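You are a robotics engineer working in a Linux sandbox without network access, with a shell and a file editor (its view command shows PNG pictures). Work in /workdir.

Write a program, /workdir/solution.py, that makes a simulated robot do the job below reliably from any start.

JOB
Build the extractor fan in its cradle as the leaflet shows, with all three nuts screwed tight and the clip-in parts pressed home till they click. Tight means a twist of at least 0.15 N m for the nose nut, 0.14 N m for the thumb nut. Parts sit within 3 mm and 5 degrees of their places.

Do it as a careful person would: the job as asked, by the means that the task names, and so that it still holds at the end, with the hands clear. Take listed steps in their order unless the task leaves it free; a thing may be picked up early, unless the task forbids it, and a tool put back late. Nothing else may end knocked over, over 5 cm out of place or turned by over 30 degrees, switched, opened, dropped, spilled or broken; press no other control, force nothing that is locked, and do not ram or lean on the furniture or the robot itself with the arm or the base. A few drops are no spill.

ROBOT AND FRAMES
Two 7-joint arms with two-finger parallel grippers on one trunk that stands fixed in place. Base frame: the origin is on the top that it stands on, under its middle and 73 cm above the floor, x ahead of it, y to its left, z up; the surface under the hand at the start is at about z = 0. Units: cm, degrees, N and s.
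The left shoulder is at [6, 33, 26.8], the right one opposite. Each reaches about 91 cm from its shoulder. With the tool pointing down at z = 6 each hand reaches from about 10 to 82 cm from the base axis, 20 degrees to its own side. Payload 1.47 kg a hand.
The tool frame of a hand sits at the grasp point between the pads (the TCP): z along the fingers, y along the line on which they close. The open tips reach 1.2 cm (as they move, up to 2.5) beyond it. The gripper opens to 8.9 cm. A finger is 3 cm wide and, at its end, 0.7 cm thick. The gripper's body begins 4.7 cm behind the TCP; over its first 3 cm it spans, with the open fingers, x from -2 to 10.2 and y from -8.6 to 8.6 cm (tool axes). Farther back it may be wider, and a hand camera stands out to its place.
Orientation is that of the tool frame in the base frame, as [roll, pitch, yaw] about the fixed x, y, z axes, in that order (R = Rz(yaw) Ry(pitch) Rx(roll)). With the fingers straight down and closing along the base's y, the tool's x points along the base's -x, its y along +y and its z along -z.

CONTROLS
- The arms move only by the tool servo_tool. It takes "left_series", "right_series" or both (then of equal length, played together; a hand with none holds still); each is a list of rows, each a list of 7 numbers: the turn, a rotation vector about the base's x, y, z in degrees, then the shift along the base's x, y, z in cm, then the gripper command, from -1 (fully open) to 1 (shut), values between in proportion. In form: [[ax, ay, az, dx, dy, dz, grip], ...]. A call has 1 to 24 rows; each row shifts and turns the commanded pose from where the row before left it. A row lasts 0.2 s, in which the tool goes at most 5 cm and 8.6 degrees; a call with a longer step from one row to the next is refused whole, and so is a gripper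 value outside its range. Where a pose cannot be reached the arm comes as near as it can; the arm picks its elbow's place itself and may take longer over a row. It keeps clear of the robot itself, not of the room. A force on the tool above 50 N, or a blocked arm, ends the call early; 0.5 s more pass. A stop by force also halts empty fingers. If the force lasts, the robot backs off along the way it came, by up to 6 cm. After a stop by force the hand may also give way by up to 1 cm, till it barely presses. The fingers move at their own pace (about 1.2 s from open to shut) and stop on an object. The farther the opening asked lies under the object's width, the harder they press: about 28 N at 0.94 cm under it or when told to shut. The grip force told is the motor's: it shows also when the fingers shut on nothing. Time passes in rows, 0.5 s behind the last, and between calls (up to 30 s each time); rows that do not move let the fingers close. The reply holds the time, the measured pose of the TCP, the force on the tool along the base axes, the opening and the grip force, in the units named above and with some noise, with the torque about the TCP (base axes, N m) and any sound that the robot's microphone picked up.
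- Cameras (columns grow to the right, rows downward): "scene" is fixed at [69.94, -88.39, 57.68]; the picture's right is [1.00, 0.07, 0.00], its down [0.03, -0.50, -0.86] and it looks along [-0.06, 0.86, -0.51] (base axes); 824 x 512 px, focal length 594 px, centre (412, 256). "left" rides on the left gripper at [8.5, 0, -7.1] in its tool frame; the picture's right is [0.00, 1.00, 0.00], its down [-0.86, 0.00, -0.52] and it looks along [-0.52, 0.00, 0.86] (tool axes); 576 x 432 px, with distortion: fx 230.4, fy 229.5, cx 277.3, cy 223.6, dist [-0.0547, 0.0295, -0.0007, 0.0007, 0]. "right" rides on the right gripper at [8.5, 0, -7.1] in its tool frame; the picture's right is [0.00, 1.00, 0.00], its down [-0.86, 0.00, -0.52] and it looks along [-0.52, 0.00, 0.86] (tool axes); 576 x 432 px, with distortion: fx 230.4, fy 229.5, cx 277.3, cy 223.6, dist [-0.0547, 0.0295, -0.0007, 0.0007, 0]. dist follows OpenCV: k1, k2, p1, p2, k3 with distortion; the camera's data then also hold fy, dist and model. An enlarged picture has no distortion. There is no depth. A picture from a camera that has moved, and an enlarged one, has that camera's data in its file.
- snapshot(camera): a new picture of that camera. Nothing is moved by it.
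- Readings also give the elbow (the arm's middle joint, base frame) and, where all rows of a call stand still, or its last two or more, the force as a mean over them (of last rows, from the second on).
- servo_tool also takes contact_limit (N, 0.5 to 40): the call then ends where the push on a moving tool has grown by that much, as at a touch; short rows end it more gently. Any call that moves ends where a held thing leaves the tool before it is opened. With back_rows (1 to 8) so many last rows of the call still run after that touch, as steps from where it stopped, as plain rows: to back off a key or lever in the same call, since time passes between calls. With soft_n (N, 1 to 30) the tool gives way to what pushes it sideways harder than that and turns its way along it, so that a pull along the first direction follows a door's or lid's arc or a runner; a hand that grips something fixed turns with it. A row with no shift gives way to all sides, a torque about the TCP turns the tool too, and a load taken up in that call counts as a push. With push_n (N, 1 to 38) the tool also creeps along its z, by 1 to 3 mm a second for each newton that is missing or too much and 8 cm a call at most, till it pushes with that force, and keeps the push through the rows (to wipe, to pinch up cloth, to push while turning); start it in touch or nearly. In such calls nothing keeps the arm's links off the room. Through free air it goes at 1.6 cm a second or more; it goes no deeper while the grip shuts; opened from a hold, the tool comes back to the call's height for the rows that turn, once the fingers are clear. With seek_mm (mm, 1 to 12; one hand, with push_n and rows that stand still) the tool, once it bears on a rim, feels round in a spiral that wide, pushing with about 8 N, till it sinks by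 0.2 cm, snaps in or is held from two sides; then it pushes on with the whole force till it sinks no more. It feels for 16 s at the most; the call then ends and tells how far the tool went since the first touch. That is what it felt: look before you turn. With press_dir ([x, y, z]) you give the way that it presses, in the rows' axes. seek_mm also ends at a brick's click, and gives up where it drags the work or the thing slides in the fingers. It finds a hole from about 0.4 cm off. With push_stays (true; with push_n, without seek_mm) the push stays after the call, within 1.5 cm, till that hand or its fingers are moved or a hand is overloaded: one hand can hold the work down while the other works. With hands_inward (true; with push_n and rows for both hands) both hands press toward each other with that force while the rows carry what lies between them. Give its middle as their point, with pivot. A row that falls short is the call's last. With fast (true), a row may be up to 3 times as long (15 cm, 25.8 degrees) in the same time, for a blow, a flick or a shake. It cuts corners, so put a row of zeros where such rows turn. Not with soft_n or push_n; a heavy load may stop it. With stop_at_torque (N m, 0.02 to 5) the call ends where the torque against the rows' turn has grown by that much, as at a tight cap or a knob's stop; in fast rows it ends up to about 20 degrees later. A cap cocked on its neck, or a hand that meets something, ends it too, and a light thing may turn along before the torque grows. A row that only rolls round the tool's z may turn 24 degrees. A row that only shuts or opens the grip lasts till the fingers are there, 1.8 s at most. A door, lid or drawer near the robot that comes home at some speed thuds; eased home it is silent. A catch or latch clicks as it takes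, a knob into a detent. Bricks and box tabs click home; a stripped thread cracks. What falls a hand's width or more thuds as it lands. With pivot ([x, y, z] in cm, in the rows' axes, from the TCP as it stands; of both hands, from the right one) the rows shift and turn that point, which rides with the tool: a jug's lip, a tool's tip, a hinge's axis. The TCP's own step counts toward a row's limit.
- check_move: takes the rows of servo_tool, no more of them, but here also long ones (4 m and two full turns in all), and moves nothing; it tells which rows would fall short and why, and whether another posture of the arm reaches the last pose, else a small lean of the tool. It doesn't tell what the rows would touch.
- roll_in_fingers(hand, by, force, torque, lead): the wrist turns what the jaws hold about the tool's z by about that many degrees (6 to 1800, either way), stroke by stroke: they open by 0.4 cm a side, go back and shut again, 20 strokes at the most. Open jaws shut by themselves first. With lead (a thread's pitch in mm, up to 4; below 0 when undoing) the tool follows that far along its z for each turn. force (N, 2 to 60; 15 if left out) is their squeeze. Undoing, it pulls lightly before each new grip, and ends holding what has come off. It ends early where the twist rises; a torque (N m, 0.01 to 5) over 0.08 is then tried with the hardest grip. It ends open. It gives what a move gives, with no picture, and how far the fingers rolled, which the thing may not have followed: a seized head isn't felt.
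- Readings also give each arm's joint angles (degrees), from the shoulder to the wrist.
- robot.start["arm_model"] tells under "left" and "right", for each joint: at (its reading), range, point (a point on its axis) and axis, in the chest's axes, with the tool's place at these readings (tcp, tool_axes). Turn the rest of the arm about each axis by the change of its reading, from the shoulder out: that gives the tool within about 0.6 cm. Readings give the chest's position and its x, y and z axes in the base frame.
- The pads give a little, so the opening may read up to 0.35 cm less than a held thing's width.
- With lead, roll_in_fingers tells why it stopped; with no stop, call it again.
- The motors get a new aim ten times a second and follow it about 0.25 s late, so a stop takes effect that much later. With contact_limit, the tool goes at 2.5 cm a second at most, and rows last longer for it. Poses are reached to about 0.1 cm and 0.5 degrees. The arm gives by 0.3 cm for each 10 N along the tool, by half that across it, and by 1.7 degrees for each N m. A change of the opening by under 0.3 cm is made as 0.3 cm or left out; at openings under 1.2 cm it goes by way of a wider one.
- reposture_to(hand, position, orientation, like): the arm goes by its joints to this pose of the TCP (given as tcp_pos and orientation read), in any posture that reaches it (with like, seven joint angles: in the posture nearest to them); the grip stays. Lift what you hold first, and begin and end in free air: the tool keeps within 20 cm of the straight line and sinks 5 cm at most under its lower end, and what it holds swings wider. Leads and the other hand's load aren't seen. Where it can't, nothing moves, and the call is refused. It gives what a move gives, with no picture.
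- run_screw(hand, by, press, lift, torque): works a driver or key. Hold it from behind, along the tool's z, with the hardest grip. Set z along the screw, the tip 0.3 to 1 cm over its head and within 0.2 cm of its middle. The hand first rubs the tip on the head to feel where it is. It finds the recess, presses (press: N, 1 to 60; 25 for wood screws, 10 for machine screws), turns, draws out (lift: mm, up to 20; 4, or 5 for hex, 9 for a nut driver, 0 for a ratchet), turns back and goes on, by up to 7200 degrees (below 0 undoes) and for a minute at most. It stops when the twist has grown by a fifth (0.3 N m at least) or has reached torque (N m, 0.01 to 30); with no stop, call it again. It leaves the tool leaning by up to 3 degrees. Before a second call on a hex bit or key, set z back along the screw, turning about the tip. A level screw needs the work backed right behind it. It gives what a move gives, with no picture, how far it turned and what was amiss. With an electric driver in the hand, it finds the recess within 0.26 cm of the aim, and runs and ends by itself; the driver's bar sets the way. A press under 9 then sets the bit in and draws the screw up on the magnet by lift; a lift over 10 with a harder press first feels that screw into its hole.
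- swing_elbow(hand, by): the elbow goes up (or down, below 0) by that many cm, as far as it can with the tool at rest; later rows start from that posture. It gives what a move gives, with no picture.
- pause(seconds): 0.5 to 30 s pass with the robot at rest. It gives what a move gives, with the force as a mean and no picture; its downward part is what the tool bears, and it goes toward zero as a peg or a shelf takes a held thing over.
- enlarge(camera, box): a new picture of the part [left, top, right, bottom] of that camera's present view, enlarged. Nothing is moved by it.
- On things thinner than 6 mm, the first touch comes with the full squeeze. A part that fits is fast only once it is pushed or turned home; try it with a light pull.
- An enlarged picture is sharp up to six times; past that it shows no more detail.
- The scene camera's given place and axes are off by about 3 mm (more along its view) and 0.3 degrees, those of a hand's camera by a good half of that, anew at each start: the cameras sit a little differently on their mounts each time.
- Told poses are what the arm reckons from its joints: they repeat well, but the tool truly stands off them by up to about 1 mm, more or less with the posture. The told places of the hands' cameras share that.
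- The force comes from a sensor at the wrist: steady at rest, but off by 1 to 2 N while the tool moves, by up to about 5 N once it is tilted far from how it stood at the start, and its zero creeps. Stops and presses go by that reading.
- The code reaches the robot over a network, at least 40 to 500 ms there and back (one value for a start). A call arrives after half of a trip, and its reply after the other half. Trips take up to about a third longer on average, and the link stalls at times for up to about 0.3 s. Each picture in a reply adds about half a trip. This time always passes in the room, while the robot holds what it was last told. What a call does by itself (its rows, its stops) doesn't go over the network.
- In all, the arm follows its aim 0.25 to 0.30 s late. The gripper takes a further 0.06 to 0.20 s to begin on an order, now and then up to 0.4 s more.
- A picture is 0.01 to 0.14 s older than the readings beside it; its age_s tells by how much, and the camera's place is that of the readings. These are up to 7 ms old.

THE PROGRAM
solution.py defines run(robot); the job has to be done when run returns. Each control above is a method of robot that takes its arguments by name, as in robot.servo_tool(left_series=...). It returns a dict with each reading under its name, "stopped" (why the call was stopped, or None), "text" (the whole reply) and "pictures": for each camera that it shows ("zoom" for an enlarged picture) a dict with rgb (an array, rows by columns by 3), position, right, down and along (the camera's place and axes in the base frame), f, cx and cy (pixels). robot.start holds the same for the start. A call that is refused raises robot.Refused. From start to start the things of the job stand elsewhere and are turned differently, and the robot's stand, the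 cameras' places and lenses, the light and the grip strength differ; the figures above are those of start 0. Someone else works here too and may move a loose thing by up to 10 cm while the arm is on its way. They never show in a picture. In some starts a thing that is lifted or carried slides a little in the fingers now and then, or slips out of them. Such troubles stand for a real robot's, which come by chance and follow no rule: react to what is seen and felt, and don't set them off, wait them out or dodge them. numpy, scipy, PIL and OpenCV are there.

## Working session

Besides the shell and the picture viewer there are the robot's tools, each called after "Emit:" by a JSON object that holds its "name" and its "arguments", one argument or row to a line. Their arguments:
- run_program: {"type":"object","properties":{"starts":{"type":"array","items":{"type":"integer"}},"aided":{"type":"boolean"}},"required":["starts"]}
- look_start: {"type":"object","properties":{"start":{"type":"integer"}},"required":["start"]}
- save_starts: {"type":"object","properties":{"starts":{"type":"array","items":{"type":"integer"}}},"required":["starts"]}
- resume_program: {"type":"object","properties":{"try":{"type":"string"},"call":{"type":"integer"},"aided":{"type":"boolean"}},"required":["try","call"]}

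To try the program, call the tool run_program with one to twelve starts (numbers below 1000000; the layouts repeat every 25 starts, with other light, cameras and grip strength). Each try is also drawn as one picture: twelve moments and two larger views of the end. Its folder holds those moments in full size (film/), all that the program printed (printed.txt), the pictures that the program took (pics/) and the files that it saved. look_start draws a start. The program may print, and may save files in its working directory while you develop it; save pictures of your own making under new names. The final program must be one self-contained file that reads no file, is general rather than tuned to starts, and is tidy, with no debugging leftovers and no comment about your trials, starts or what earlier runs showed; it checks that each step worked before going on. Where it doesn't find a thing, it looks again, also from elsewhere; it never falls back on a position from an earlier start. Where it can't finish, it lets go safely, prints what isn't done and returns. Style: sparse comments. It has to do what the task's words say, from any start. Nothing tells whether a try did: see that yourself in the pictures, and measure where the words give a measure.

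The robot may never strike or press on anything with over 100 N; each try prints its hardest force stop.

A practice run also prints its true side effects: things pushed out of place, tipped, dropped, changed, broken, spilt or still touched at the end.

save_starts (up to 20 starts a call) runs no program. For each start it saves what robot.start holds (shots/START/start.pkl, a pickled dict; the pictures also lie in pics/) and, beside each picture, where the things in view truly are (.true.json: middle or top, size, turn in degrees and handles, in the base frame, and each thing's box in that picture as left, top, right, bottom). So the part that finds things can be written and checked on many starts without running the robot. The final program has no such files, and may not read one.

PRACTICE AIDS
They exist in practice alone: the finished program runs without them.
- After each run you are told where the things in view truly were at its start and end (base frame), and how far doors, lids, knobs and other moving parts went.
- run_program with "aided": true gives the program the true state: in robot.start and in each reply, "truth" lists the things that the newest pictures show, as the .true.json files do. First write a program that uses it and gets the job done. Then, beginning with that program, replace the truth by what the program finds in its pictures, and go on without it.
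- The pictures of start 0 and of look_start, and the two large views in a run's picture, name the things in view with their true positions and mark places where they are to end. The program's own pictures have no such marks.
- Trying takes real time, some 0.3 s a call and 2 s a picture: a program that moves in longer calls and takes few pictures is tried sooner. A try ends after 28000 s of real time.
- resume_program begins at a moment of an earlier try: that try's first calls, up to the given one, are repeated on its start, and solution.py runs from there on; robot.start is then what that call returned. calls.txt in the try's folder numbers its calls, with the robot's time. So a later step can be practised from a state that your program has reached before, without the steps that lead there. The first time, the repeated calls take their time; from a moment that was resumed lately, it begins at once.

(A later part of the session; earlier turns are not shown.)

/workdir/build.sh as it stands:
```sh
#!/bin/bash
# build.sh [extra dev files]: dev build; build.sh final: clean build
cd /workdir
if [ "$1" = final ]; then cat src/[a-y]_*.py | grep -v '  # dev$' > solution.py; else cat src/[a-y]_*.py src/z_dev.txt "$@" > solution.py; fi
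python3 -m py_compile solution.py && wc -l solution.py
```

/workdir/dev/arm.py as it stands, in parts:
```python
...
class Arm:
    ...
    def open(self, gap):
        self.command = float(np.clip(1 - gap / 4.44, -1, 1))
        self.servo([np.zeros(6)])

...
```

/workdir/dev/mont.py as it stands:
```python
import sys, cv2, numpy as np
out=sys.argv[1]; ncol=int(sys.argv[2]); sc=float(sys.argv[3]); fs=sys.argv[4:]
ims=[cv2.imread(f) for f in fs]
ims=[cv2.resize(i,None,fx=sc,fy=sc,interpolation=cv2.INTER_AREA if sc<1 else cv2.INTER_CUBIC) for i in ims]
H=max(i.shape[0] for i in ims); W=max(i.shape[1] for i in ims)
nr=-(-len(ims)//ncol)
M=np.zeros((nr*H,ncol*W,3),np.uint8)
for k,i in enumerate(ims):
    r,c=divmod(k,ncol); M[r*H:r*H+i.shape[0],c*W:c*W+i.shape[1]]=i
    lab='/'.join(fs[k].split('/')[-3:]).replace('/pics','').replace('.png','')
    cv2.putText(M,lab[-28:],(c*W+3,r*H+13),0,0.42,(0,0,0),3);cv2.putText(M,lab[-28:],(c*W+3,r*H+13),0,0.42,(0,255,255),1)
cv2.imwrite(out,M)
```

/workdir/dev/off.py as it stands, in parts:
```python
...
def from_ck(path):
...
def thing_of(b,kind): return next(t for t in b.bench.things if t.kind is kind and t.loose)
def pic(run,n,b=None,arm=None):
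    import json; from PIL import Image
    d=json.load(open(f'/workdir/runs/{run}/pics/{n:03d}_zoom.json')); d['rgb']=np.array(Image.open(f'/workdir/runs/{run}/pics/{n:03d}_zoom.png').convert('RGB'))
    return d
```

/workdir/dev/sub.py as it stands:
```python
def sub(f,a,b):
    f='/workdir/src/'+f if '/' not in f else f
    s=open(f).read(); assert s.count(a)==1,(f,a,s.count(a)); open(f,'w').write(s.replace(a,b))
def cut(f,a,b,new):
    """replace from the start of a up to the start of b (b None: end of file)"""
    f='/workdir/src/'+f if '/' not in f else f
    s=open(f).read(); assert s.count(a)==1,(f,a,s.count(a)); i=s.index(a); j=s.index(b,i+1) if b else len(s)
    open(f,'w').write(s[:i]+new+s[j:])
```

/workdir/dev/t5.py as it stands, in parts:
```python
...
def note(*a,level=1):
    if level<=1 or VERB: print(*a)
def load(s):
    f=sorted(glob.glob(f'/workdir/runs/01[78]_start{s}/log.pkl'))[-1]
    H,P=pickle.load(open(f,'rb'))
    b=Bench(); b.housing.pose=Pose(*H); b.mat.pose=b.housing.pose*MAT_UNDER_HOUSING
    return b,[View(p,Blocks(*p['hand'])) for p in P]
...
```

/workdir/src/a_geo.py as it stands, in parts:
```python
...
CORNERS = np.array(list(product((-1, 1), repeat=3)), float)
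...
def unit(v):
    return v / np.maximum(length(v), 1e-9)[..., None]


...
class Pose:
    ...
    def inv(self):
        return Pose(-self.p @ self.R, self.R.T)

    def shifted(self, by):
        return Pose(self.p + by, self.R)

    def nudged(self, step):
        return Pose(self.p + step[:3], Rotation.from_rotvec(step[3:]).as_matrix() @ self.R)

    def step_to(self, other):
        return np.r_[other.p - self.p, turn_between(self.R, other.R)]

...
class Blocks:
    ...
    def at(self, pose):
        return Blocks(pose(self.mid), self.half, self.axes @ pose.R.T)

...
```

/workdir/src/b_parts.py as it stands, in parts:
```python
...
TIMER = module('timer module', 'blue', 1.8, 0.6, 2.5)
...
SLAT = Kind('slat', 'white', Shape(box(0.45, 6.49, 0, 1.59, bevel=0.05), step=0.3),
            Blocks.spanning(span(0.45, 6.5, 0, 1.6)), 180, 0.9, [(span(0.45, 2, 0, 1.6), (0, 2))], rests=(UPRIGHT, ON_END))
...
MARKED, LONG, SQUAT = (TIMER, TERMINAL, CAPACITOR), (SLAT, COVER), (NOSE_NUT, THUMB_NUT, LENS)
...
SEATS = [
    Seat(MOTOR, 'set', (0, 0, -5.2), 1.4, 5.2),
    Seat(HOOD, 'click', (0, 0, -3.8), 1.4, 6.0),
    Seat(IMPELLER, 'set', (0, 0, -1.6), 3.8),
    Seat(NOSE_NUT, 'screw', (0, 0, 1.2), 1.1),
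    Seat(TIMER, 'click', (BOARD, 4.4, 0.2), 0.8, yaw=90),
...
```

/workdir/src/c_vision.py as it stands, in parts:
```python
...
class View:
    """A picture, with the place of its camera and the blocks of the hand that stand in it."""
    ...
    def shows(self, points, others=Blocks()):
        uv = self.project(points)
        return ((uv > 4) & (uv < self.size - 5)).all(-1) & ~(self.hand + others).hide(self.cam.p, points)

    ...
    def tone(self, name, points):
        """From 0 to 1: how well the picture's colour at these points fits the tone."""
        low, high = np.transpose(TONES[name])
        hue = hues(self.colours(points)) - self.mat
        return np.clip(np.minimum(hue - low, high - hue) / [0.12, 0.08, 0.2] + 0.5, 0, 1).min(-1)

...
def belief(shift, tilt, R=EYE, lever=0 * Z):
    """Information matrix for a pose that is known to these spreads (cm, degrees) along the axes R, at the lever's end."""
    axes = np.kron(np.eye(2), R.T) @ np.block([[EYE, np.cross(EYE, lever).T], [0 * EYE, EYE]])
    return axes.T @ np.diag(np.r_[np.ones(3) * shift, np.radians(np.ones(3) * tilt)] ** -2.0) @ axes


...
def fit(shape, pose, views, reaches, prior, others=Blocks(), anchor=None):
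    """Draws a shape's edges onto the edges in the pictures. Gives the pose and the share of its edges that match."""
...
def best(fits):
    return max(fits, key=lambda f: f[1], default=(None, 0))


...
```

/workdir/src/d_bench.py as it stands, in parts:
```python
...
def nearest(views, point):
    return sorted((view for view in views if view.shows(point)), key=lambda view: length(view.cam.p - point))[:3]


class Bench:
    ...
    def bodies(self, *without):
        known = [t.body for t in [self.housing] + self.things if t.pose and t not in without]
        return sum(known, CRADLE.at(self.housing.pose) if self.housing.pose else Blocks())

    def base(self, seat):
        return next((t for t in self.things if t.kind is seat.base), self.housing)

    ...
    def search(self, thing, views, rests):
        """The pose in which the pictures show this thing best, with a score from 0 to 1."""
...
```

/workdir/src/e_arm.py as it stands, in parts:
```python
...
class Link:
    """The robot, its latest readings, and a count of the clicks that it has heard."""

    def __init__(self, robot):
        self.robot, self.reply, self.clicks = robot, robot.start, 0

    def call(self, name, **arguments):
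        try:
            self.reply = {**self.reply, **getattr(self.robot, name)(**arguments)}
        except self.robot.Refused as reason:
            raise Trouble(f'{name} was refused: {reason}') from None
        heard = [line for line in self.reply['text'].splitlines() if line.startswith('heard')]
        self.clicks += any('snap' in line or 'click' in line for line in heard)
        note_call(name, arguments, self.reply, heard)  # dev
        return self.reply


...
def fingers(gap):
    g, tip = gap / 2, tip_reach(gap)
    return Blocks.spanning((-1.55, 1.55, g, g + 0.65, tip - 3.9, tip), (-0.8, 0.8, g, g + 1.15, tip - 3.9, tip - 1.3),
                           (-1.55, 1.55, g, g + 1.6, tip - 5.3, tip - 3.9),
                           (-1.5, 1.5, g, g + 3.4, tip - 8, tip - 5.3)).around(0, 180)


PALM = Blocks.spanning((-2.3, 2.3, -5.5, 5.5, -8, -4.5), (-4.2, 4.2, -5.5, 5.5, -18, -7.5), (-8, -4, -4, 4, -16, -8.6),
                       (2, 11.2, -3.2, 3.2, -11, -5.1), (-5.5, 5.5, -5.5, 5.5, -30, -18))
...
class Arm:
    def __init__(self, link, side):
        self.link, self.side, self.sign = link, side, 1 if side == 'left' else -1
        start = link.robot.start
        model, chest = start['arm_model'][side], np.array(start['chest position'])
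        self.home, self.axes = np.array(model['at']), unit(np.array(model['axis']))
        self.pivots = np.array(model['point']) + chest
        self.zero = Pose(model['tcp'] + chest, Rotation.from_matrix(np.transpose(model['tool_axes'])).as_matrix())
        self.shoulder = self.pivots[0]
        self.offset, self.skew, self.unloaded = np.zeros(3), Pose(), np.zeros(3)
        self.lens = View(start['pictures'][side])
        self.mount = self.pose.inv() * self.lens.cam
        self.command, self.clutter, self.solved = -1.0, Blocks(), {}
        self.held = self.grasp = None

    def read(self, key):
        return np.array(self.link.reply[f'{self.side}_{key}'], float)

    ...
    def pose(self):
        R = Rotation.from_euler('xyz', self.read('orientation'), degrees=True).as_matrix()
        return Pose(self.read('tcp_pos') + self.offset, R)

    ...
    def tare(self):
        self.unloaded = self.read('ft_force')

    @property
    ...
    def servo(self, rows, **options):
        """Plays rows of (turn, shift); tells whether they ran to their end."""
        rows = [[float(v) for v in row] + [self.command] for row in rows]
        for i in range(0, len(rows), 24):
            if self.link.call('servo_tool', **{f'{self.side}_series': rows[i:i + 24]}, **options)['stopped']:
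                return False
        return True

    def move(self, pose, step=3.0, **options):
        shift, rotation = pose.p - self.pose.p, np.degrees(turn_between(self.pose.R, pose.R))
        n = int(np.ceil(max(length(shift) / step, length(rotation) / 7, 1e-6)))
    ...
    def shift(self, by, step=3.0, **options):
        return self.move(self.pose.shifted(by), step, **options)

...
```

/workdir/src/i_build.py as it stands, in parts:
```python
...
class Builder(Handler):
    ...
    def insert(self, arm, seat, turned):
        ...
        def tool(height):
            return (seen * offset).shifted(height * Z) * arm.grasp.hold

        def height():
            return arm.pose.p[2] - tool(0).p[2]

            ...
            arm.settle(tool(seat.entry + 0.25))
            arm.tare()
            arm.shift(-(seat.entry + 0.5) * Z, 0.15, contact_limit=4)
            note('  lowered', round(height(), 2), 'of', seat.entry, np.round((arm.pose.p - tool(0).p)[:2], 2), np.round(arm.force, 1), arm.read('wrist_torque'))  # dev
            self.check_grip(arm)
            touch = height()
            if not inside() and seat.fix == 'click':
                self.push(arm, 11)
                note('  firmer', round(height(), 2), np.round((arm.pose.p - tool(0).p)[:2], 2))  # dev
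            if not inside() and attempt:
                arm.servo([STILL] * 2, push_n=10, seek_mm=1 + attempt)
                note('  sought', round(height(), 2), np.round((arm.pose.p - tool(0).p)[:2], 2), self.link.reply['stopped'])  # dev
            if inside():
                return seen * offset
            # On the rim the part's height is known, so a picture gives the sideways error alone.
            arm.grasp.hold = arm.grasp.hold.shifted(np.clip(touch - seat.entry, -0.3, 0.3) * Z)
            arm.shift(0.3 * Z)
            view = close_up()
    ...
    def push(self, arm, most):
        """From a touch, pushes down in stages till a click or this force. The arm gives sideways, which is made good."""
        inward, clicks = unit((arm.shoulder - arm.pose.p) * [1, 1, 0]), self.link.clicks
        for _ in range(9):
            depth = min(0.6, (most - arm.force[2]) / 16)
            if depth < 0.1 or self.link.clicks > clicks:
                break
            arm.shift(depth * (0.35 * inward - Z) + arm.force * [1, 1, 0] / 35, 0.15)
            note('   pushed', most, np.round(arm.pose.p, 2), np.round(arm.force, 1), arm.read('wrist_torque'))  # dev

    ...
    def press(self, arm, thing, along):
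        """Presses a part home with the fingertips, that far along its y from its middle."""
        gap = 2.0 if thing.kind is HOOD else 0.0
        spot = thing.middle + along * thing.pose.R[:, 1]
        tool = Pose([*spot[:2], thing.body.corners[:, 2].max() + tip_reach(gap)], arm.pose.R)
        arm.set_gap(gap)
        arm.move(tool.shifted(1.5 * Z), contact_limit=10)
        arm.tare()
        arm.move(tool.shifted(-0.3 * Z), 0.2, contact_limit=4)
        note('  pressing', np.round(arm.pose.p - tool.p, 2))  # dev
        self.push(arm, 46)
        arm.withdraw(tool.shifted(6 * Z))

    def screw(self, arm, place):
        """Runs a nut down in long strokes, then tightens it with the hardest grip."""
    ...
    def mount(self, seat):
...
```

```bash
cd /workdir && python3 - <<'E'
exec(open('/workdir/dev/sub.py').read())
# arm: track the commanded place
sub('e_arm.py',"""        self.clicks += any('snap' in line or 'click' in line for line in heard)
""","""        self.clicks += any('snap' in line or 'click' in line for line in heard) - any('pop' in line for line in heard)
""")
sub('e_arm.py','''"""The robot, its latest readings, and a count of the clicks that it has heard."""''','''"""The robot, its latest readings, and a count of the parts that it has heard click in and not pop out."""''')
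sub('e_arm.py',"""        self.held = self.grasp = None
""","""        self.held = self.grasp = None
        self.aim = self.pose.p
""")
sub('e_arm.py',"""        self.unloaded = self.read('ft_force')
""","""        self.unloaded, self.aim = self.read('ft_force'), self.pose.p

    def relax(self):
        \"\"\"Takes back what the arm has given way by since the tare.\"\"\"
        self.shift(self.pose.p - self.aim, 0.6)
""")
sub('e_arm.py',"""            if self.link.call('servo_tool', **{f'{self.side}_series': rows[i:i + 24]}, **options)['stopped']:
                return False
        return True
""","""            if self.link.call('servo_tool', **{f'{self.side}_series': rows[i:i + 24]}, **options)['stopped']:
                self.aim = self.pose.p
                return False
        self.aim = self.pose.p if 'push_n' in options else self.aim + np.sum(rows, 0)[3:6]
        return True
""")
sub('i_build.py',"""                note('  firmer', round(height(), 2), np.round((arm.pose.p - tool(0).p)[:2], 2))  # dev
""","""                arm.relax()
                note('  firmer', round(height(), 2), np.round((arm.pose.p - tool(0).p)[:2], 2), np.round(arm.force, 1))  # dev
""")
sub('i_build.py',"""        inward, clicks = unit((arm.shoulder - arm.pose.p) * [1, 1, 0]), self.link.clicks
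""","""        start, inward, clicks = arm.pose.p, unit((arm.shoulder - arm.pose.p) * [1, 1, 0]), self.link.clicks
""")
sub('i_build.py',"+ arm.force * [1, 1, 0] / 35, 0.15)","+ (start - arm.pose.p + arm.force / 45) * [1, 1, 0], 0.15)")
sub('i_build.py',"""        self.push(arm, 46)
""","""        self.push(arm, 46)
        arm.relax()
        note('  relaxed', np.round(arm.pose.p, 2), np.round(arm.force, 1))  # dev
""")
E
cat > /tmp/a.py <<'E'
exec(open('/workdir/dev/off.py').read())
import glob,re
def view_of(run,n,b,arm,gap):
    d=pic(run,n); v=View(d); tool=v.cam*arm.mount.inv(); tool=tool.shifted(arm.offset)
    v.hand=(fingers(gap)+PALM[:1]).at(tool); v.cam=(v.cam*arm.skew).shifted(arm.offset); return v
def last_view(run,kfile):
    im=cv2.imread(glob.glob(f'/workdir/runs/{run}/{kfile}')[0])[::8,::8].astype(float); bestn=None
    for f in glob.glob(f'/workdir/runs/{run}/pics/*_zoom.png'):
        e=np.abs(cv2.imread(f)[::8,::8]-im).mean()
        if bestn is None or e<bestn[0]: bestn=(e,int(f.split('/')[-1].split('_')[0]))
    return bestn[1]
if __name__=='__main__':
  for run,n,k in (('031_start16',4,'k018_verify*'),('031_start17',4,'k016_verify*'),('031_start23',4,'k018_verify*'),('031_start24',4,'k021_verify*'),('031_start15',6,'k026_verify*'),('024_start26',4,'k*verify_module*'),('024_start33',4,'k*verify_module*'),('031_start18',6,'k*verify_block*'),('031_start22',16,'k063*'),('031_start22',16,'k064*'),('031_start22',16,'k065*')):
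    b=from_ck(f'{run}/ck{n:02d}.pkl'); seat=SEATS[n]; t=thing_of(b,seat.kind); t.pose=b.bench.base(seat).pose*seat.pose
    v=view_of(run,last_view(run,k),b,b.arms[n!=16],1.8); out=[]
    for name,starts,prior in (('old',[t.pose],belief([0.05,0.05,0.4],[2,2,2])),('new',[t.pose.nudged(np.r_[0,0,0,np.radians(a)*t.pose.R[:,int(seat.kind in LONG)]]) for a in (0,-5,5)],belief([0.07,0.07,0.15],[6,6,3]))):
        p,m=best(fit(t.kind.shape,s,[v],(0.3,0.2,0.12,0.08),prior,b.bench.bodies(t),anchor=t.pose) for s in starts); e=t.pose.step_to(p)
        out.append(f'{name} {m:.2f} {np.round(e[:3],2)} {np.round(np.degrees(e[3:]),1)}')
    print(run,t.kind.name,*out)
E
cp /tmp/a.py dev/vw.py; ./build.sh; python3 /tmp/a.py 2>&1 | grep -v -i warn
```

```text
1773 solution.py
031_start16 timer module old 0.50 [-0.02 -0.    0.03] [ 0.7 -2.3 -0.2] new 0.82 [-0.06  0.   -0.  ] [ 1.5 -4.7 -1.6]
031_start17 timer module old 0.49 [-0.03  0.   -0.18] [-0.2 -1.6  0.5] new 0.54 [-0.03  0.05 -0.14] [ 2.5 -4.6 -0.9]
031_start23 timer module old 0.41 [-0.04 -0.01  0.09] [ 0.9 -2.6  0.4] new 0.76 [-0.05 -0.    0.03] [ 2.1 -6.6 -1.4]
031_start24 timer module old 0.66 [-0.03 -0.    0.05] [ 1.5 -3.3 -0. ] new 0.91 [-0.07 -0.    0.02] [ 2.  -4.7 -1.1]
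031_start15 terminal block old 0.24 [ 0.01 -0.    0.05] [ 0.6  0.3 -1.6] new 0.58 [ 0.04  0.01 -0.04] [-0.4  5.2  0.4]
024_start26 timer module old 0.93 [-0.    0.   -0.18] [ 0.5 -0.3 -0.6] new 0.93 [-0.    0.04 -0.12] [ 0.6 -0.3 -0.6]
024_start33 timer module old 0.92 [ 0.02  0.   -0.17] [ 0.8  0.4 -0.6] new 0.92 [ 0.02  0.04 -0.12] [ 1.   0.3 -0.6]
031_start18 terminal block old 0.91 [-0.05 -0.02  0.19] [ 1.3 -0.8 -0.7] new 0.90 [-0.02 -0.04  0.12] [ 1.8 -1.5 -0.7]
031_start22 slat old 0.80 [ 0.08 -0.01  0.01] [-0.5 -0.5  0.3] new 0.80 [ 0.1  -0.01 -0.  ] [-0.5 -0.4  0.2]
031_start22 slat old 0.64 [ 0.03 -0.    0.08] [-0.1 -0.5 -0.1] new 0.64 [ 0.04 -0.    0.02] [-0.3 -0.7 -0.2]
031_start22 slat old 0.66 [ 0.01 -0.   -0.04] [-0.1  0.3  0.1] new 0.69 [-0.03 -0.01 -0.02] [-0.2  1.7  0.1]
```

```bash
cd /workdir && awk '/== step 12/,/== step 16/' runs/031_start22/log.txt | grep -E "^t=|lowered|pushed|snap|firmer|sought|wiggled|confirm|hold|base" | cut -c1-120; grep -h -B3 "snap" runs/031_start{18,19,20,21,24}/log.txt | grep -c wiggled
```

```text
t=1159 slat left slack 0.6 lean 0 -> None
  confirm slat 0.95 [44.3  27.44  1.19] [0. 0. 0.] [0.02 0.02 0.03]
  hold 0.75 [0.  0.1 0. ] [-0.  -0.  -0.1] | slid 0.73 [-0.    0.12  0.46] [-0.  -3.1  0.3]
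  base 0.9 [ 0.08 -0.09 -0.02] [-0.11  0.02 -0.09]
  lowered 0.59 of 0.7 [0.04 0.03] [-0.3  0.5  0.6] [ 0.12 -0.07  0.06]
    ['heard: snap']
   pushed 11 [60.37 -7.53 14.16] [ 5.7 -1.8  0.4] [ 0.09 -0.21  0.02]
  firmer 0.02 [-0.04  0.14]
t=1192 slat left slack 0.6 lean 0 -> None
  confirm slat 0.95 [48.79 27.41  1.19] [0. 0. 0.] [ 0.   -0.01  0.05]
  hold 0.8 [0.   0.08 0.  ] [-0.   0.2 -0.2] | slid 0.77 [0.   0.08 0.21] [-0.  -0.9 -0.2]
  base 0.93 [ 0.07 -0.06 -0.01] [-0.06 -0.01 -0.03]
  lowered 0.59 of 0.7 [0.05 0.06] [-0.2  1.7  0.5] [ 0.09 -0.06  0.  ]
   pushed 11 [57.86 -7.47 14.36] [ 2.5 -0.1  1.2] [ 0.07 -0.23  0.02]
   pushed 11 [57.82 -7.46 14.3 ] [ 4.4 -1.3  6.9] [ 0.15 -0.19  0.04]
    ['heard: snap']
   pushed 11 [57.88 -7.48 14.2 ] [ 2.6 -2.   8.5] [ 0.12 -0.16  0.01]
  firmer -0.02 [0.   0.16]
t=1222 slat left slack 0.3 lean 0 -> None
  confirm slat 0.95 [57.8  27.42  1.19] [0. 0. 0.] [ 0.02  0.01 -0.01]
  hold 0.8 [0.   0.12 0.  ] [-0.   0.2 -0.2] | slid 0.77 [0.   0.12 0.24] [-0.  -1.2 -0.2]
  base 0.92 [ 0.06 -0.05 -0.02] [-0.05 -0.01  0.  ]
  lowered 0.63 of 0.7 [0.04 0.06] [-0.7  1.1  0.3] [ 0.13 -0.09 -0.01]
   pushed 11 [55.34 -7.4  14.33] [ 2.8 -0.9  1.3] [ 0.11 -0.23  0.06]
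    ['heard: snap']
   pushed 11 [55.36 -7.43 14.18] [ 3.5 -1.6  6.6] [ 0.12 -0.23  0.06]
  firmer 0.04 [-0.04  0.11]
t=1256 slat left slack 0.6 lean 0 -> None
  confirm slat 0.94 [62.29 27.42  1.19] [0. 0. 0.] [ 0.01  0.01 -0.01]
  hold 0.76 [0.   0.11 0.  ] [-0.   0.3  0. ] | slid 0.75 [0.   0.11 0.07] [-0.   0.2  0. ]
  base 0.97 [ 0.06 -0.04 -0.03] [-0.03 -0.1  -0.02]
  lowered 0.62 of 0.7 [-0.05  0.03] [ 0.  -0.1  0.2] [ 0.15 -0.1   0.01]
   pushed 11 [52.84 -7.41 14.28] [ 2.9 -0.7  2.2] [ 0.15 -0.27  0.01]
    ['heard: snap']
   pushed 11 [52.85 -7.42 14.12] [ 3.9 -1.5  6.8] [ 0.42 -0.21  0.06]
  firmer -0.02 [-0.04  0.15]
7
```

```bash
cd /workdir && python3 - <<'E'
import glob,re
for f in sorted(glob.glob('runs/0[23][0-9]_start*/log.txt')):
    s=open(f).read()
    for blk in re.split(r'== step ',s)[1:]:
        n=int(blk.split()[0])
        if n>=12 and re.search(r'confirm slat [\d.]+ \[[^\]]*\] \[ *-?[\d.]+ +-?(90|89\.\d)\b',blk):
            ev=[l.strip()[:42] for l in blk.splitlines() if re.match(r'\s*(lowered|firmer|sought|TROUBLE|pressing|\[.heard)',l)]
            print(f[5:-8],n,[re.sub(r' +',' ',l.split('->')[1])[-22:] for l in blk.splitlines() if '->' in l],[e.split('[')[0] if not e.startswith('[') else e for e in ev][:8])
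E
```

```text
023_start0 16 [' other hand', ' other hand', ' 1.19] [ 0. 0. -119.3]', ' None'] ['TROUBLE the right arm was stopped on its w', 'TROUBLE the right arm was stopped on its w', 'lowered 0.11 of 0.7 ', "['heard: snap']"]
023_start1 16 [' other hand', ' other hand', ' other hand', ' other hand'] ['TROUBLE the hands cannot meet to turn the ', 'TROUBLE the hands cannot meet to turn the ', 'TROUBLE the hands cannot meet to turn the ', 'TROUBLE the hands cannot meet to turn the ']
023_start11 16 [' other hand', ' other hand', ' other hand', ' other hand'] ['TROUBLE the hands cannot meet to turn the ', 'TROUBLE the hands cannot meet to turn the ', 'TROUBLE the hands cannot meet to turn the ', 'TROUBLE the hands cannot meet to turn the ']
023_start2 16 [' other hand', ' other hand', ' other hand', ' other hand'] ['TROUBLE the hands cannot meet to turn the ', 'TROUBLE the hands cannot meet to turn the ', 'TROUBLE the hands cannot meet to turn the ', 'TROUBLE the hands cannot meet to turn the ']
023_start5 15 [' other hand', ' other hand', ' other hand', ' other hand'] ['TROUBLE the hands cannot meet to turn the ', 'TROUBLE the hands cannot meet to turn the ', 'TROUBLE the hands cannot meet to turn the ', 'TROUBLE the hands cannot meet to turn the ']
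031_start18 16 ['7.69] [ 90. -0. -95.3]', '7 1.2 ] [ 0. 0. 114.7]', ' None', ' None'] ["['heard: thud']", 'TROUBLE the left arm was stopped on its wa', 'lowered 0.15 of 0.7 ', "['heard: snap']"]
031_start19 16 ['4 7.68] [90. -0. 95.4]', '2 1.19] [ 0. 0. -23.5]', ' None'] ['lowered 0.56 of 0.7 ', "['heard: snap']", 'firmer -0.02 ']
031_start20 16 ['.7 ] [ 90. -0. -102.2]', '3 1.21] [ 0. 0. 105.9]', ' None', ' None'] ["['heard: thud']", 'TROUBLE the left arm was stopped on its wa', 'lowered 0.48 of 0.7 ', "['heard: snap']"]
031_start21 16 [' 7.69] [ 90. -0. -92.]', ' 1.2 ] [ 0. 0. -150.8]', ' None'] ['lowered 0.15 of 0.7 ', "['heard: snap']"]
031_start22 16 ['9 7.69] [90. -0. 94.3]', '45 1.2 ] [ 0. 0. -25.]', ' None', ' None', ' None'] ['lowered 0.72 of 0.7 ', 'firmer 0.7 ', 'lowered 0.67 of 0.7 ', 'firmer 0.29 ', 'pressing ', 'pressing ', 'pressing ', 'TROUBLE the slat has not clicked']
031_start24 16 ['1 7.68] [90. -0. 91.2]', '2 1.19] [ 0. 0. -28.1]', ' None'] ['lowered 0.62 of 0.7 ', "['heard: snap']", 'firmer 0.02 ']
```

```bash
cd /workdir && ls runs/031_start22/k05*; grep -n "slat" shots/22/*.true.json 2>/dev/null | head -3; ls shots | tr '\n' ' '; python3 - <<'E'
import json,glob
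for s in (0,1,2,5,11):
    for f in glob.glob(f'/workdir/shots/{s}/**/*scene*.true.json',recursive=True):
        d=json.load(open(f)); 
        T=d if isinstance(d,list) else d.get('things',d)
        print(s,[ {k:v for k,v in t.items() if k!='box'} for t in T if 'slat' in t.get('name','')][:2])
E
N=$(ls runs/031_start22/pics/*_zoom.png | sed 's/.*\///; s/_zoom.png//' | sort -n | awk '$1>841' | head -9 | tr '\n' ' '); echo $N; python3 dev/mont.py /tmp/m.png 3 0.9 $(for n in $N; do echo runs/031_start22/pics/${n}_zoom.png; done)
```

```text
runs/031_start22/k050_verify_slat.jpg
runs/031_start22/k051_hold_slat.jpg
runs/031_start22/k052_base_frame.jpg
runs/031_start22/k053_verify_slat.jpg
runs/031_start22/k054_hold_slat.jpg
runs/031_start22/k055_base_frame.jpg
runs/031_start22/k056_verify_slat.jpg
runs/031_start22/k057_hold_slat.jpg
runs/031_start22/k058_hold_slat.jpg
runs/031_start22/k059_hold_slat.jpg
0 1 10 11 12 2 3 4 5 6 7 8 9 0 [{'name': 'grille slat', 'centre': [62.3, 27.5, 2.0], 'size': [13.0, 0.9, 1.6], 'yaw': 90.0, 'tilt': 0, 'foot_top_z': [1.2, 2.8]}, {'name': 'grille slat', 'centre': [57.8, 27.5, 2.0], 'size': [13.0, 0.9, 1.6], 'yaw': 90.0, 'tilt': 0, 'foot_top_z': [1.2, 2.8]}]
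1 [{'name': 'grille slat', 'centre': [62.3, 27.5, 2.0], 'size': [13.0, 0.9, 1.6], 'yaw': 90.0, 'tilt': 0, 'foot_top_z': [1.2, 2.8]}, {'name': 'grille slat', 'centre': [56.0, 24.6, 1.7], 'size': [13.0, 0.9, 1.6], 'yaw': 91.0, 'tilt': 90, 'foot_top_z': [1.2, 2.1]}]
2 [{'name': 'grille slat', 'centre': [62.3, 27.5, 2.0], 'size': [13.0, 0.9, 1.6], 'yaw': 90.0, 'tilt': 0, 'foot_top_z': [1.2, 2.8]}, {'name': 'grille slat', 'centre': [58.8, 30.7, 1.7], 'size': [13.0, 0.9, 1.6], 'yaw': -94.0, 'tilt': 90, 'foot_top_z': [1.2, 2.1]}]
5 [{'name': 'grille slat', 'centre': [62.3, 27.5, 2.0], 'size': [13.0, 0.9, 1.6], 'yaw': 90.0, 'tilt': 0, 'foot_top_z': [1.2, 2.8]}, {'name': 'grille slat', 'centre': [58.7, 31.3, 1.7], 'size': [13.0, 0.9, 1.6], 'yaw': -88.0, 'tilt': 90, 'foot_top_z': [1.2, 2.1]}]
11 [{'name': 'grille slat', 'centre': [62.3, 27.5, 2.0], 'size': [13.0, 0.9, 1.6], 'yaw': 90.0, 'tilt': 0, 'foot_top_z': [1.2, 2.8]}, {'name': 'grille slat', 'centre': [57.8, 27.5, 2.0], 'size': [13.0, 0.9, 1.6], 'yaw': 90.0, 'tilt': 0, 'foot_top_z': [1.2, 2.8]}]
847 850 858 859 873 876 884 885 897
```

View /tmp/m.png

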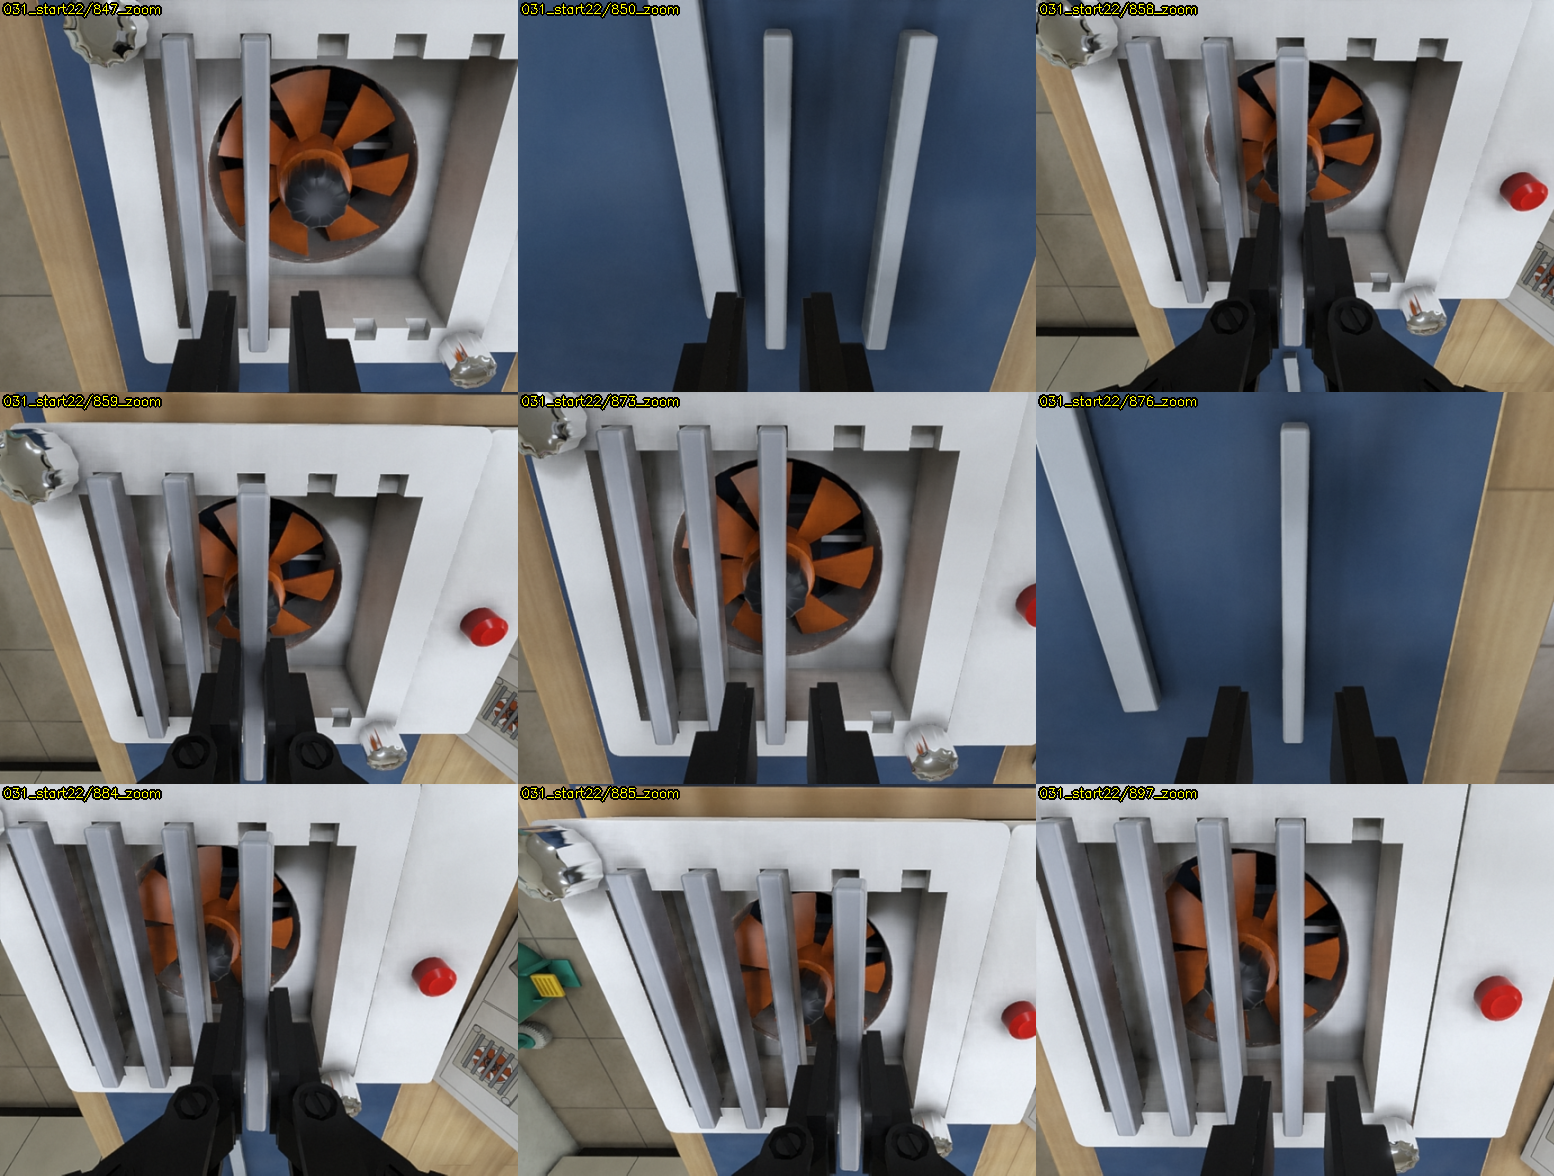

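```bash
cd /workdir && cat > /tmp/b.py <<'E'
src=open('/workdir/dev/vw.py').read().split("if __name__")[0]; exec(src)
def views_of(run,b,lo,hi):
    out=[]
    for f in sorted(glob.glob(f'/workdir/runs/{run}/pics/*_zoom.json'),key=lambda f:int(f.split('/')[-1].split('_')[0])):
        n=int(f.split('/')[-1].split('_')[0])
        if lo<=n<=hi:
            d=json.load(open(f)); side=d.get('camera') or d.get('name')
            arm=b.arms[0] if side=='left' else b.arms[1] if side=='right' else b.arms[int(d['position'][1]<0)]
            v=view_of(run,n,b,arm,4); v.n=n; out.append(v)
    return out
def share(kind,pose,v,others):
    P=pose(np.concatenate([h.mid[0]+0.55*h.half[0]*np.r_[CORNERS,[0*Z]] for h,_ in kind.handles]))
    s=v.shows(P,others)
    return round(float(v.tone(kind.tone,P)[s].mean()),2) if s.sum()>3 else None
if __name__=='__main__':
  print(open('/workdir/runs/031_start16/pics/'+sorted(os.listdir('/workdir/runs/031_start16/pics'))[10]).read()[:600])
  for run in ('031_start16','031_start17','031_start23','031_start15'):
    b=from_ck(run+'/ck00.pkl'); V=views_of(run,b,20,75)
    print(run,len(V),[(t.kind.name.split()[-1],[share(t.kind,t.pose,v,b.bench.bodies(t)) for v in nearest(V,t.middle)]) for t in b.bench.things if t.kind is not SLAT or t is b.bench.things[2]])
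  for run,lo,kind,P in (('031_start16',320,TIMER,[([41.47,-7.9,3.01],[87.4,70.8,178]),([41.36,-24.05,1.47],[80.3,-.6,-179.8]),([42.83,-16.87,1.99],[81.2,2.4,178.6]),([53.55,3.58,1.35],[97.9,-17.8,-179.8])]),('031_start17',290,TIMER,[([42.01,-.05,1.47],[90.8,8.4,91]),([53.47,-37.56,2.09],[114.3,-1.2,-178.6]),([62.66,-21.45,1.79],[90,0,0])])):
    b=from_ck(run+'/ck04.pkl'); V=views_of(run,b,lo,lo+120); t=thing_of(b,kind)
    for p,e in P:
        pose=rpy(p,e); print(run,p,[share(kind,pose,v,b.bench.bodies(t)) for v in V if v.shows(pose.p)][:12])
E
cp /tmp/b.py dev/vw2.py; python3 /tmp/b.py 2>&1 | grep -v -i warn
```

```text
{"position": [54.85, -8.48, 37.34], "right": [-0.3402, -0.9403, -0.0006], "down": [-0.9042, 0.3269, 0.2752], "along": [-0.2585, 0.0942, -0.9614], "f": 465.8, "cx": 301.5, "cy": 335.3, "age_s": 0.052}
031_start16 17 [('frame', [0.63, 0.88, 1.0]), ('cover', [1.0, 1.0, 1.0]), ('slat', [0.84, 0.78]), ('impeller', [0.95, None, 1.0]), ('hood', [0.89, 1.0, 1.0]), ('nut', [1.0, 1.0]), ('motor', [0.17, 0.17, 0.0]), ('nut', [0.75, 0.86, 0.78]), ('nut', [0.96, 0.89]), ('block', [0.89, 0.58]), ('capacitor', [1.0, 1.0]), ('module', [1.0, 1.0]), ('lens', [1.0, 1.0, 1.0])]
031_start17 17 [('frame', [0.91, 0.89, 1.0]), ('cover', [1.0, 1.0, 1.0]), ('slat', [0.78, 0.78]), ('impeller', [0.75, 1.0, 1.0]), ('hood', [0.89, 0.88, 0.89]), ('nut', [1.0, 0.97]), ('motor', [0.11, 0.08, 0.22]), ('nut', [0.84, 0.89]), ('nut', [0.99, 0.85, 0.75]), ('block', [1.0, 1.0, 1.0]), ('capacitor', [1.0, 1.0, 1.0]), ('module', [1.0, 1.0]), ('lens', [0.0, 0.0])]
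031_start23 17 [('frame', [0.93, 0.73, 1.0]), ('cover', [1.0, 1.0, 1.0]), ('slat', [1.0, 1.0, 0.78]), ('impeller', [None, None, 1.0]), ('hood', [0.89, 0.86, 0.98]), ('nut', [1.0, 1.0, 0.92]), ('motor', [0.11, 0.08, 0.22]), ('nut', [0.78, 0.89, 0.89]), ('nut', [0.56, 0.89, 0.87]), ('block', [1.0, 1.0, None]), ('capacitor', [1.0, 1.0, 1.0]), ('module', [1.0, 1.0]), ('lens', [None, None, 1.0])]
031_start15 17 [('frame', [0.88, 0.98, 0.88]), ('cover', [1.0, 0.96, 1.0]), ('slat', [1.0, 1.0, 0.68]), ('impeller', [0.89, 1.0, 0.82]), ('hood', [0.89, 0.89, 0.93]), ('nut', [1.0, 0.93, 0.89]), ('motor', [0.22, 0.0, 0.22]), ('nut', [0.73, 0.87]), ('nut', [0.76, 0.78, 0.68]), ('block', [1.0, 1.0]), ('capacitor', [1.0, None, 1.0]), ('module', [0.98, 1.0]), ('lens', [1.0, 0.73, 1.0])]
031_start16 [41.47, -7.9, 3.01] [0.0, 0.0, 0.0, 0.0, 0.0, None, None, 0.0, 0.0, 0.0, 0.0, 0.0]
031_start16 [41.36, -24.05, 1.47] [None, None, None, None, None, None, None, None, None, None, None, None]
031_start16 [42.83, -16.87, 1.99] [None, None, None, None, None, None, None, None, None, None, None, None]
031_start16 [53.55, 3.58, 1.35] [0.0, 0.0, 0.0, None, 0.0, 0.0, None, 0.0, 0.0, 0.0]
031_start17 [42.01, -0.05, 1.47] [None, None, None, None, None, None, None, None, None, None, None, None]
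031_start17 [53.47, -37.56, 2.09] [None, None, None, None, None, None, None, None, None, None, None, None]
031_start17 [62.66, -21.45, 1.79] [None, None, None, None, None, None, None]
```

```bash
cd /workdir && sed -n 112,135p runs/031_start14/log.txt | cut -c1-130; grep -n "" runs/031_start14/calls.txt | sed -n 1,2p; grep "== step 4" runs/031_start14/log.txt; awk '$1>=305 && $1<=345' runs/031_start14/calls.txt | tr '\n' ';'; ls runs/031_start14/pics/*_zoom.png | sed 's/.*\///; s/_zoom.png//' | sort -n | awk '$1>300' | head -40 | tr '\n' ' '
```

```text
  took timer module right 1.2 1.2
    stopped: reposture_to stopped (right hand): the held thing left the tool; the commanded pose is now the measured one
    ['heard: thud']
TROUBLE the right arm was stopped on its way
found timer module 0.69 [ 44.22 -21.77   0.91] [54.8  1.  -0.2]
  confirm timer module 0.75 [ 44.17 -21.77   0.93] [54.   0.  -0.1] [-0.05  0.    0.02]
  top 0
t=609 front frame right slack 0.6 lean 0 -> [48.26 11.48  1.2 ] [ 0.  0. -0.]
  confirm front frame 0.95 [ 47.25 -29.53   1.18] [-0.   0.  -0.1] [ 0.02 -0.   -0.03]
  took front frame right 1.79 1.8
  hold 0.94 [-0.02 -0.    0.  ] [-0.  -0.  -0.1] | slid 0.95 [-0.02  0.    0.02] [-0.1 -0.  -0. ]
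  down [-0.01 -0.01 -0.01]
  confirm front frame 0.96 [48.33 11.53  1.19] [ 0.  -0.   0.2] [ 0.07  0.02 -0.01]
t=639 timer module right slack 0.6 lean 0 -> [ 53.22 -26.52   1.2 ] [  0.    0.  179.9]
  confirm timer module 0.0 [ 44.09 -21.85   0.93] [54.   1.1  3.9] [-0.08 -0.08 -0.  ]
TROUBLE the timer module is not where it was
found timer module 0.63 [ 42.75 -16.79   1.79] [  77.1   -2.8 -178.3]
  confirm timer module 0.6 [ 42.85 -16.66   1.79] [  90.     0.  -179.3] [0.1  0.13 0.  ]
  top 1
TROUBLE no hand gets at the timer module
found timer module 0.56 [ 42.8  -16.67   1.95] [ 97.    1.8 178.8]
  confirm timer module 0.73 [ 42.81 -16.64   1.88] [ 96.1   1.9 178.9] [ 0.    0.04 -0.07]
  top 1
TROUBLE no hand gets at the timer module
1:1 5.0 s reposture_to
2:2 7.0 s reposture_to
== step 4 timer module call 283 t=506
305 545.4 s servo_tool;306 546.6 s servo_tool;307 550.4 s reposture_to;308 551.6 s servo_tool;309 551.8 s enlarge;310 554.5 s servo_tool;311 556.5 s servo_tool;312 557.9 s servo_tool;313 560.2 s servo_tool;314 561.4 s servo_tool;315 566.1 s reposture_to;316 567.3 s servo_tool;317 567.5 s enlarge;318 569.4 s servo_tool;319 571.6 s servo_tool;320 572.8 s servo_tool;321 574.5 s servo_tool;322 574.7 s enlarge;323 576.2 s servo_tool;324 578.4 s reposture_to;325 578.6 s enlarge;326 581.3 s servo_tool;327 583.3 s servo_tool;328 584.6 s servo_tool;329 587.0 s servo_tool;330 588.6 s servo_tool;331 590.5 s reposture_to;332 591.5 s servo_tool;333 593.1 s servo_tool;334 594.9 s servo_tool;335 597.8 s reposture_to;336 598.0 s enlarge;337 600.8 s reposture_to;338 601.0 s enlarge;339 605.8 s reposture_to;340 606.0 s enlarge;341 609.1 s reposture_to;342 609.3 s enlarge;343 611.4 s servo_tool;344 613.5 s servo_tool;345 613.7 s enlarge;324 327 331 335 341 347 352 360 366 369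 380 382 385 387 390 399 405 411 413 415 417 419 421 423 426 428 430 432 434 436 438 440 442 445 447 449 451 453 455 457 
```

```bash
cd /workdir && python3 dev/mont.py /tmp/m.png 3 0.9 $(for n in 366 369 380 382 385 387 411 413 415 417 419 421; do echo runs/031_start14/pics/${n}_zoom.png; done)
```

```text
(no output)
```

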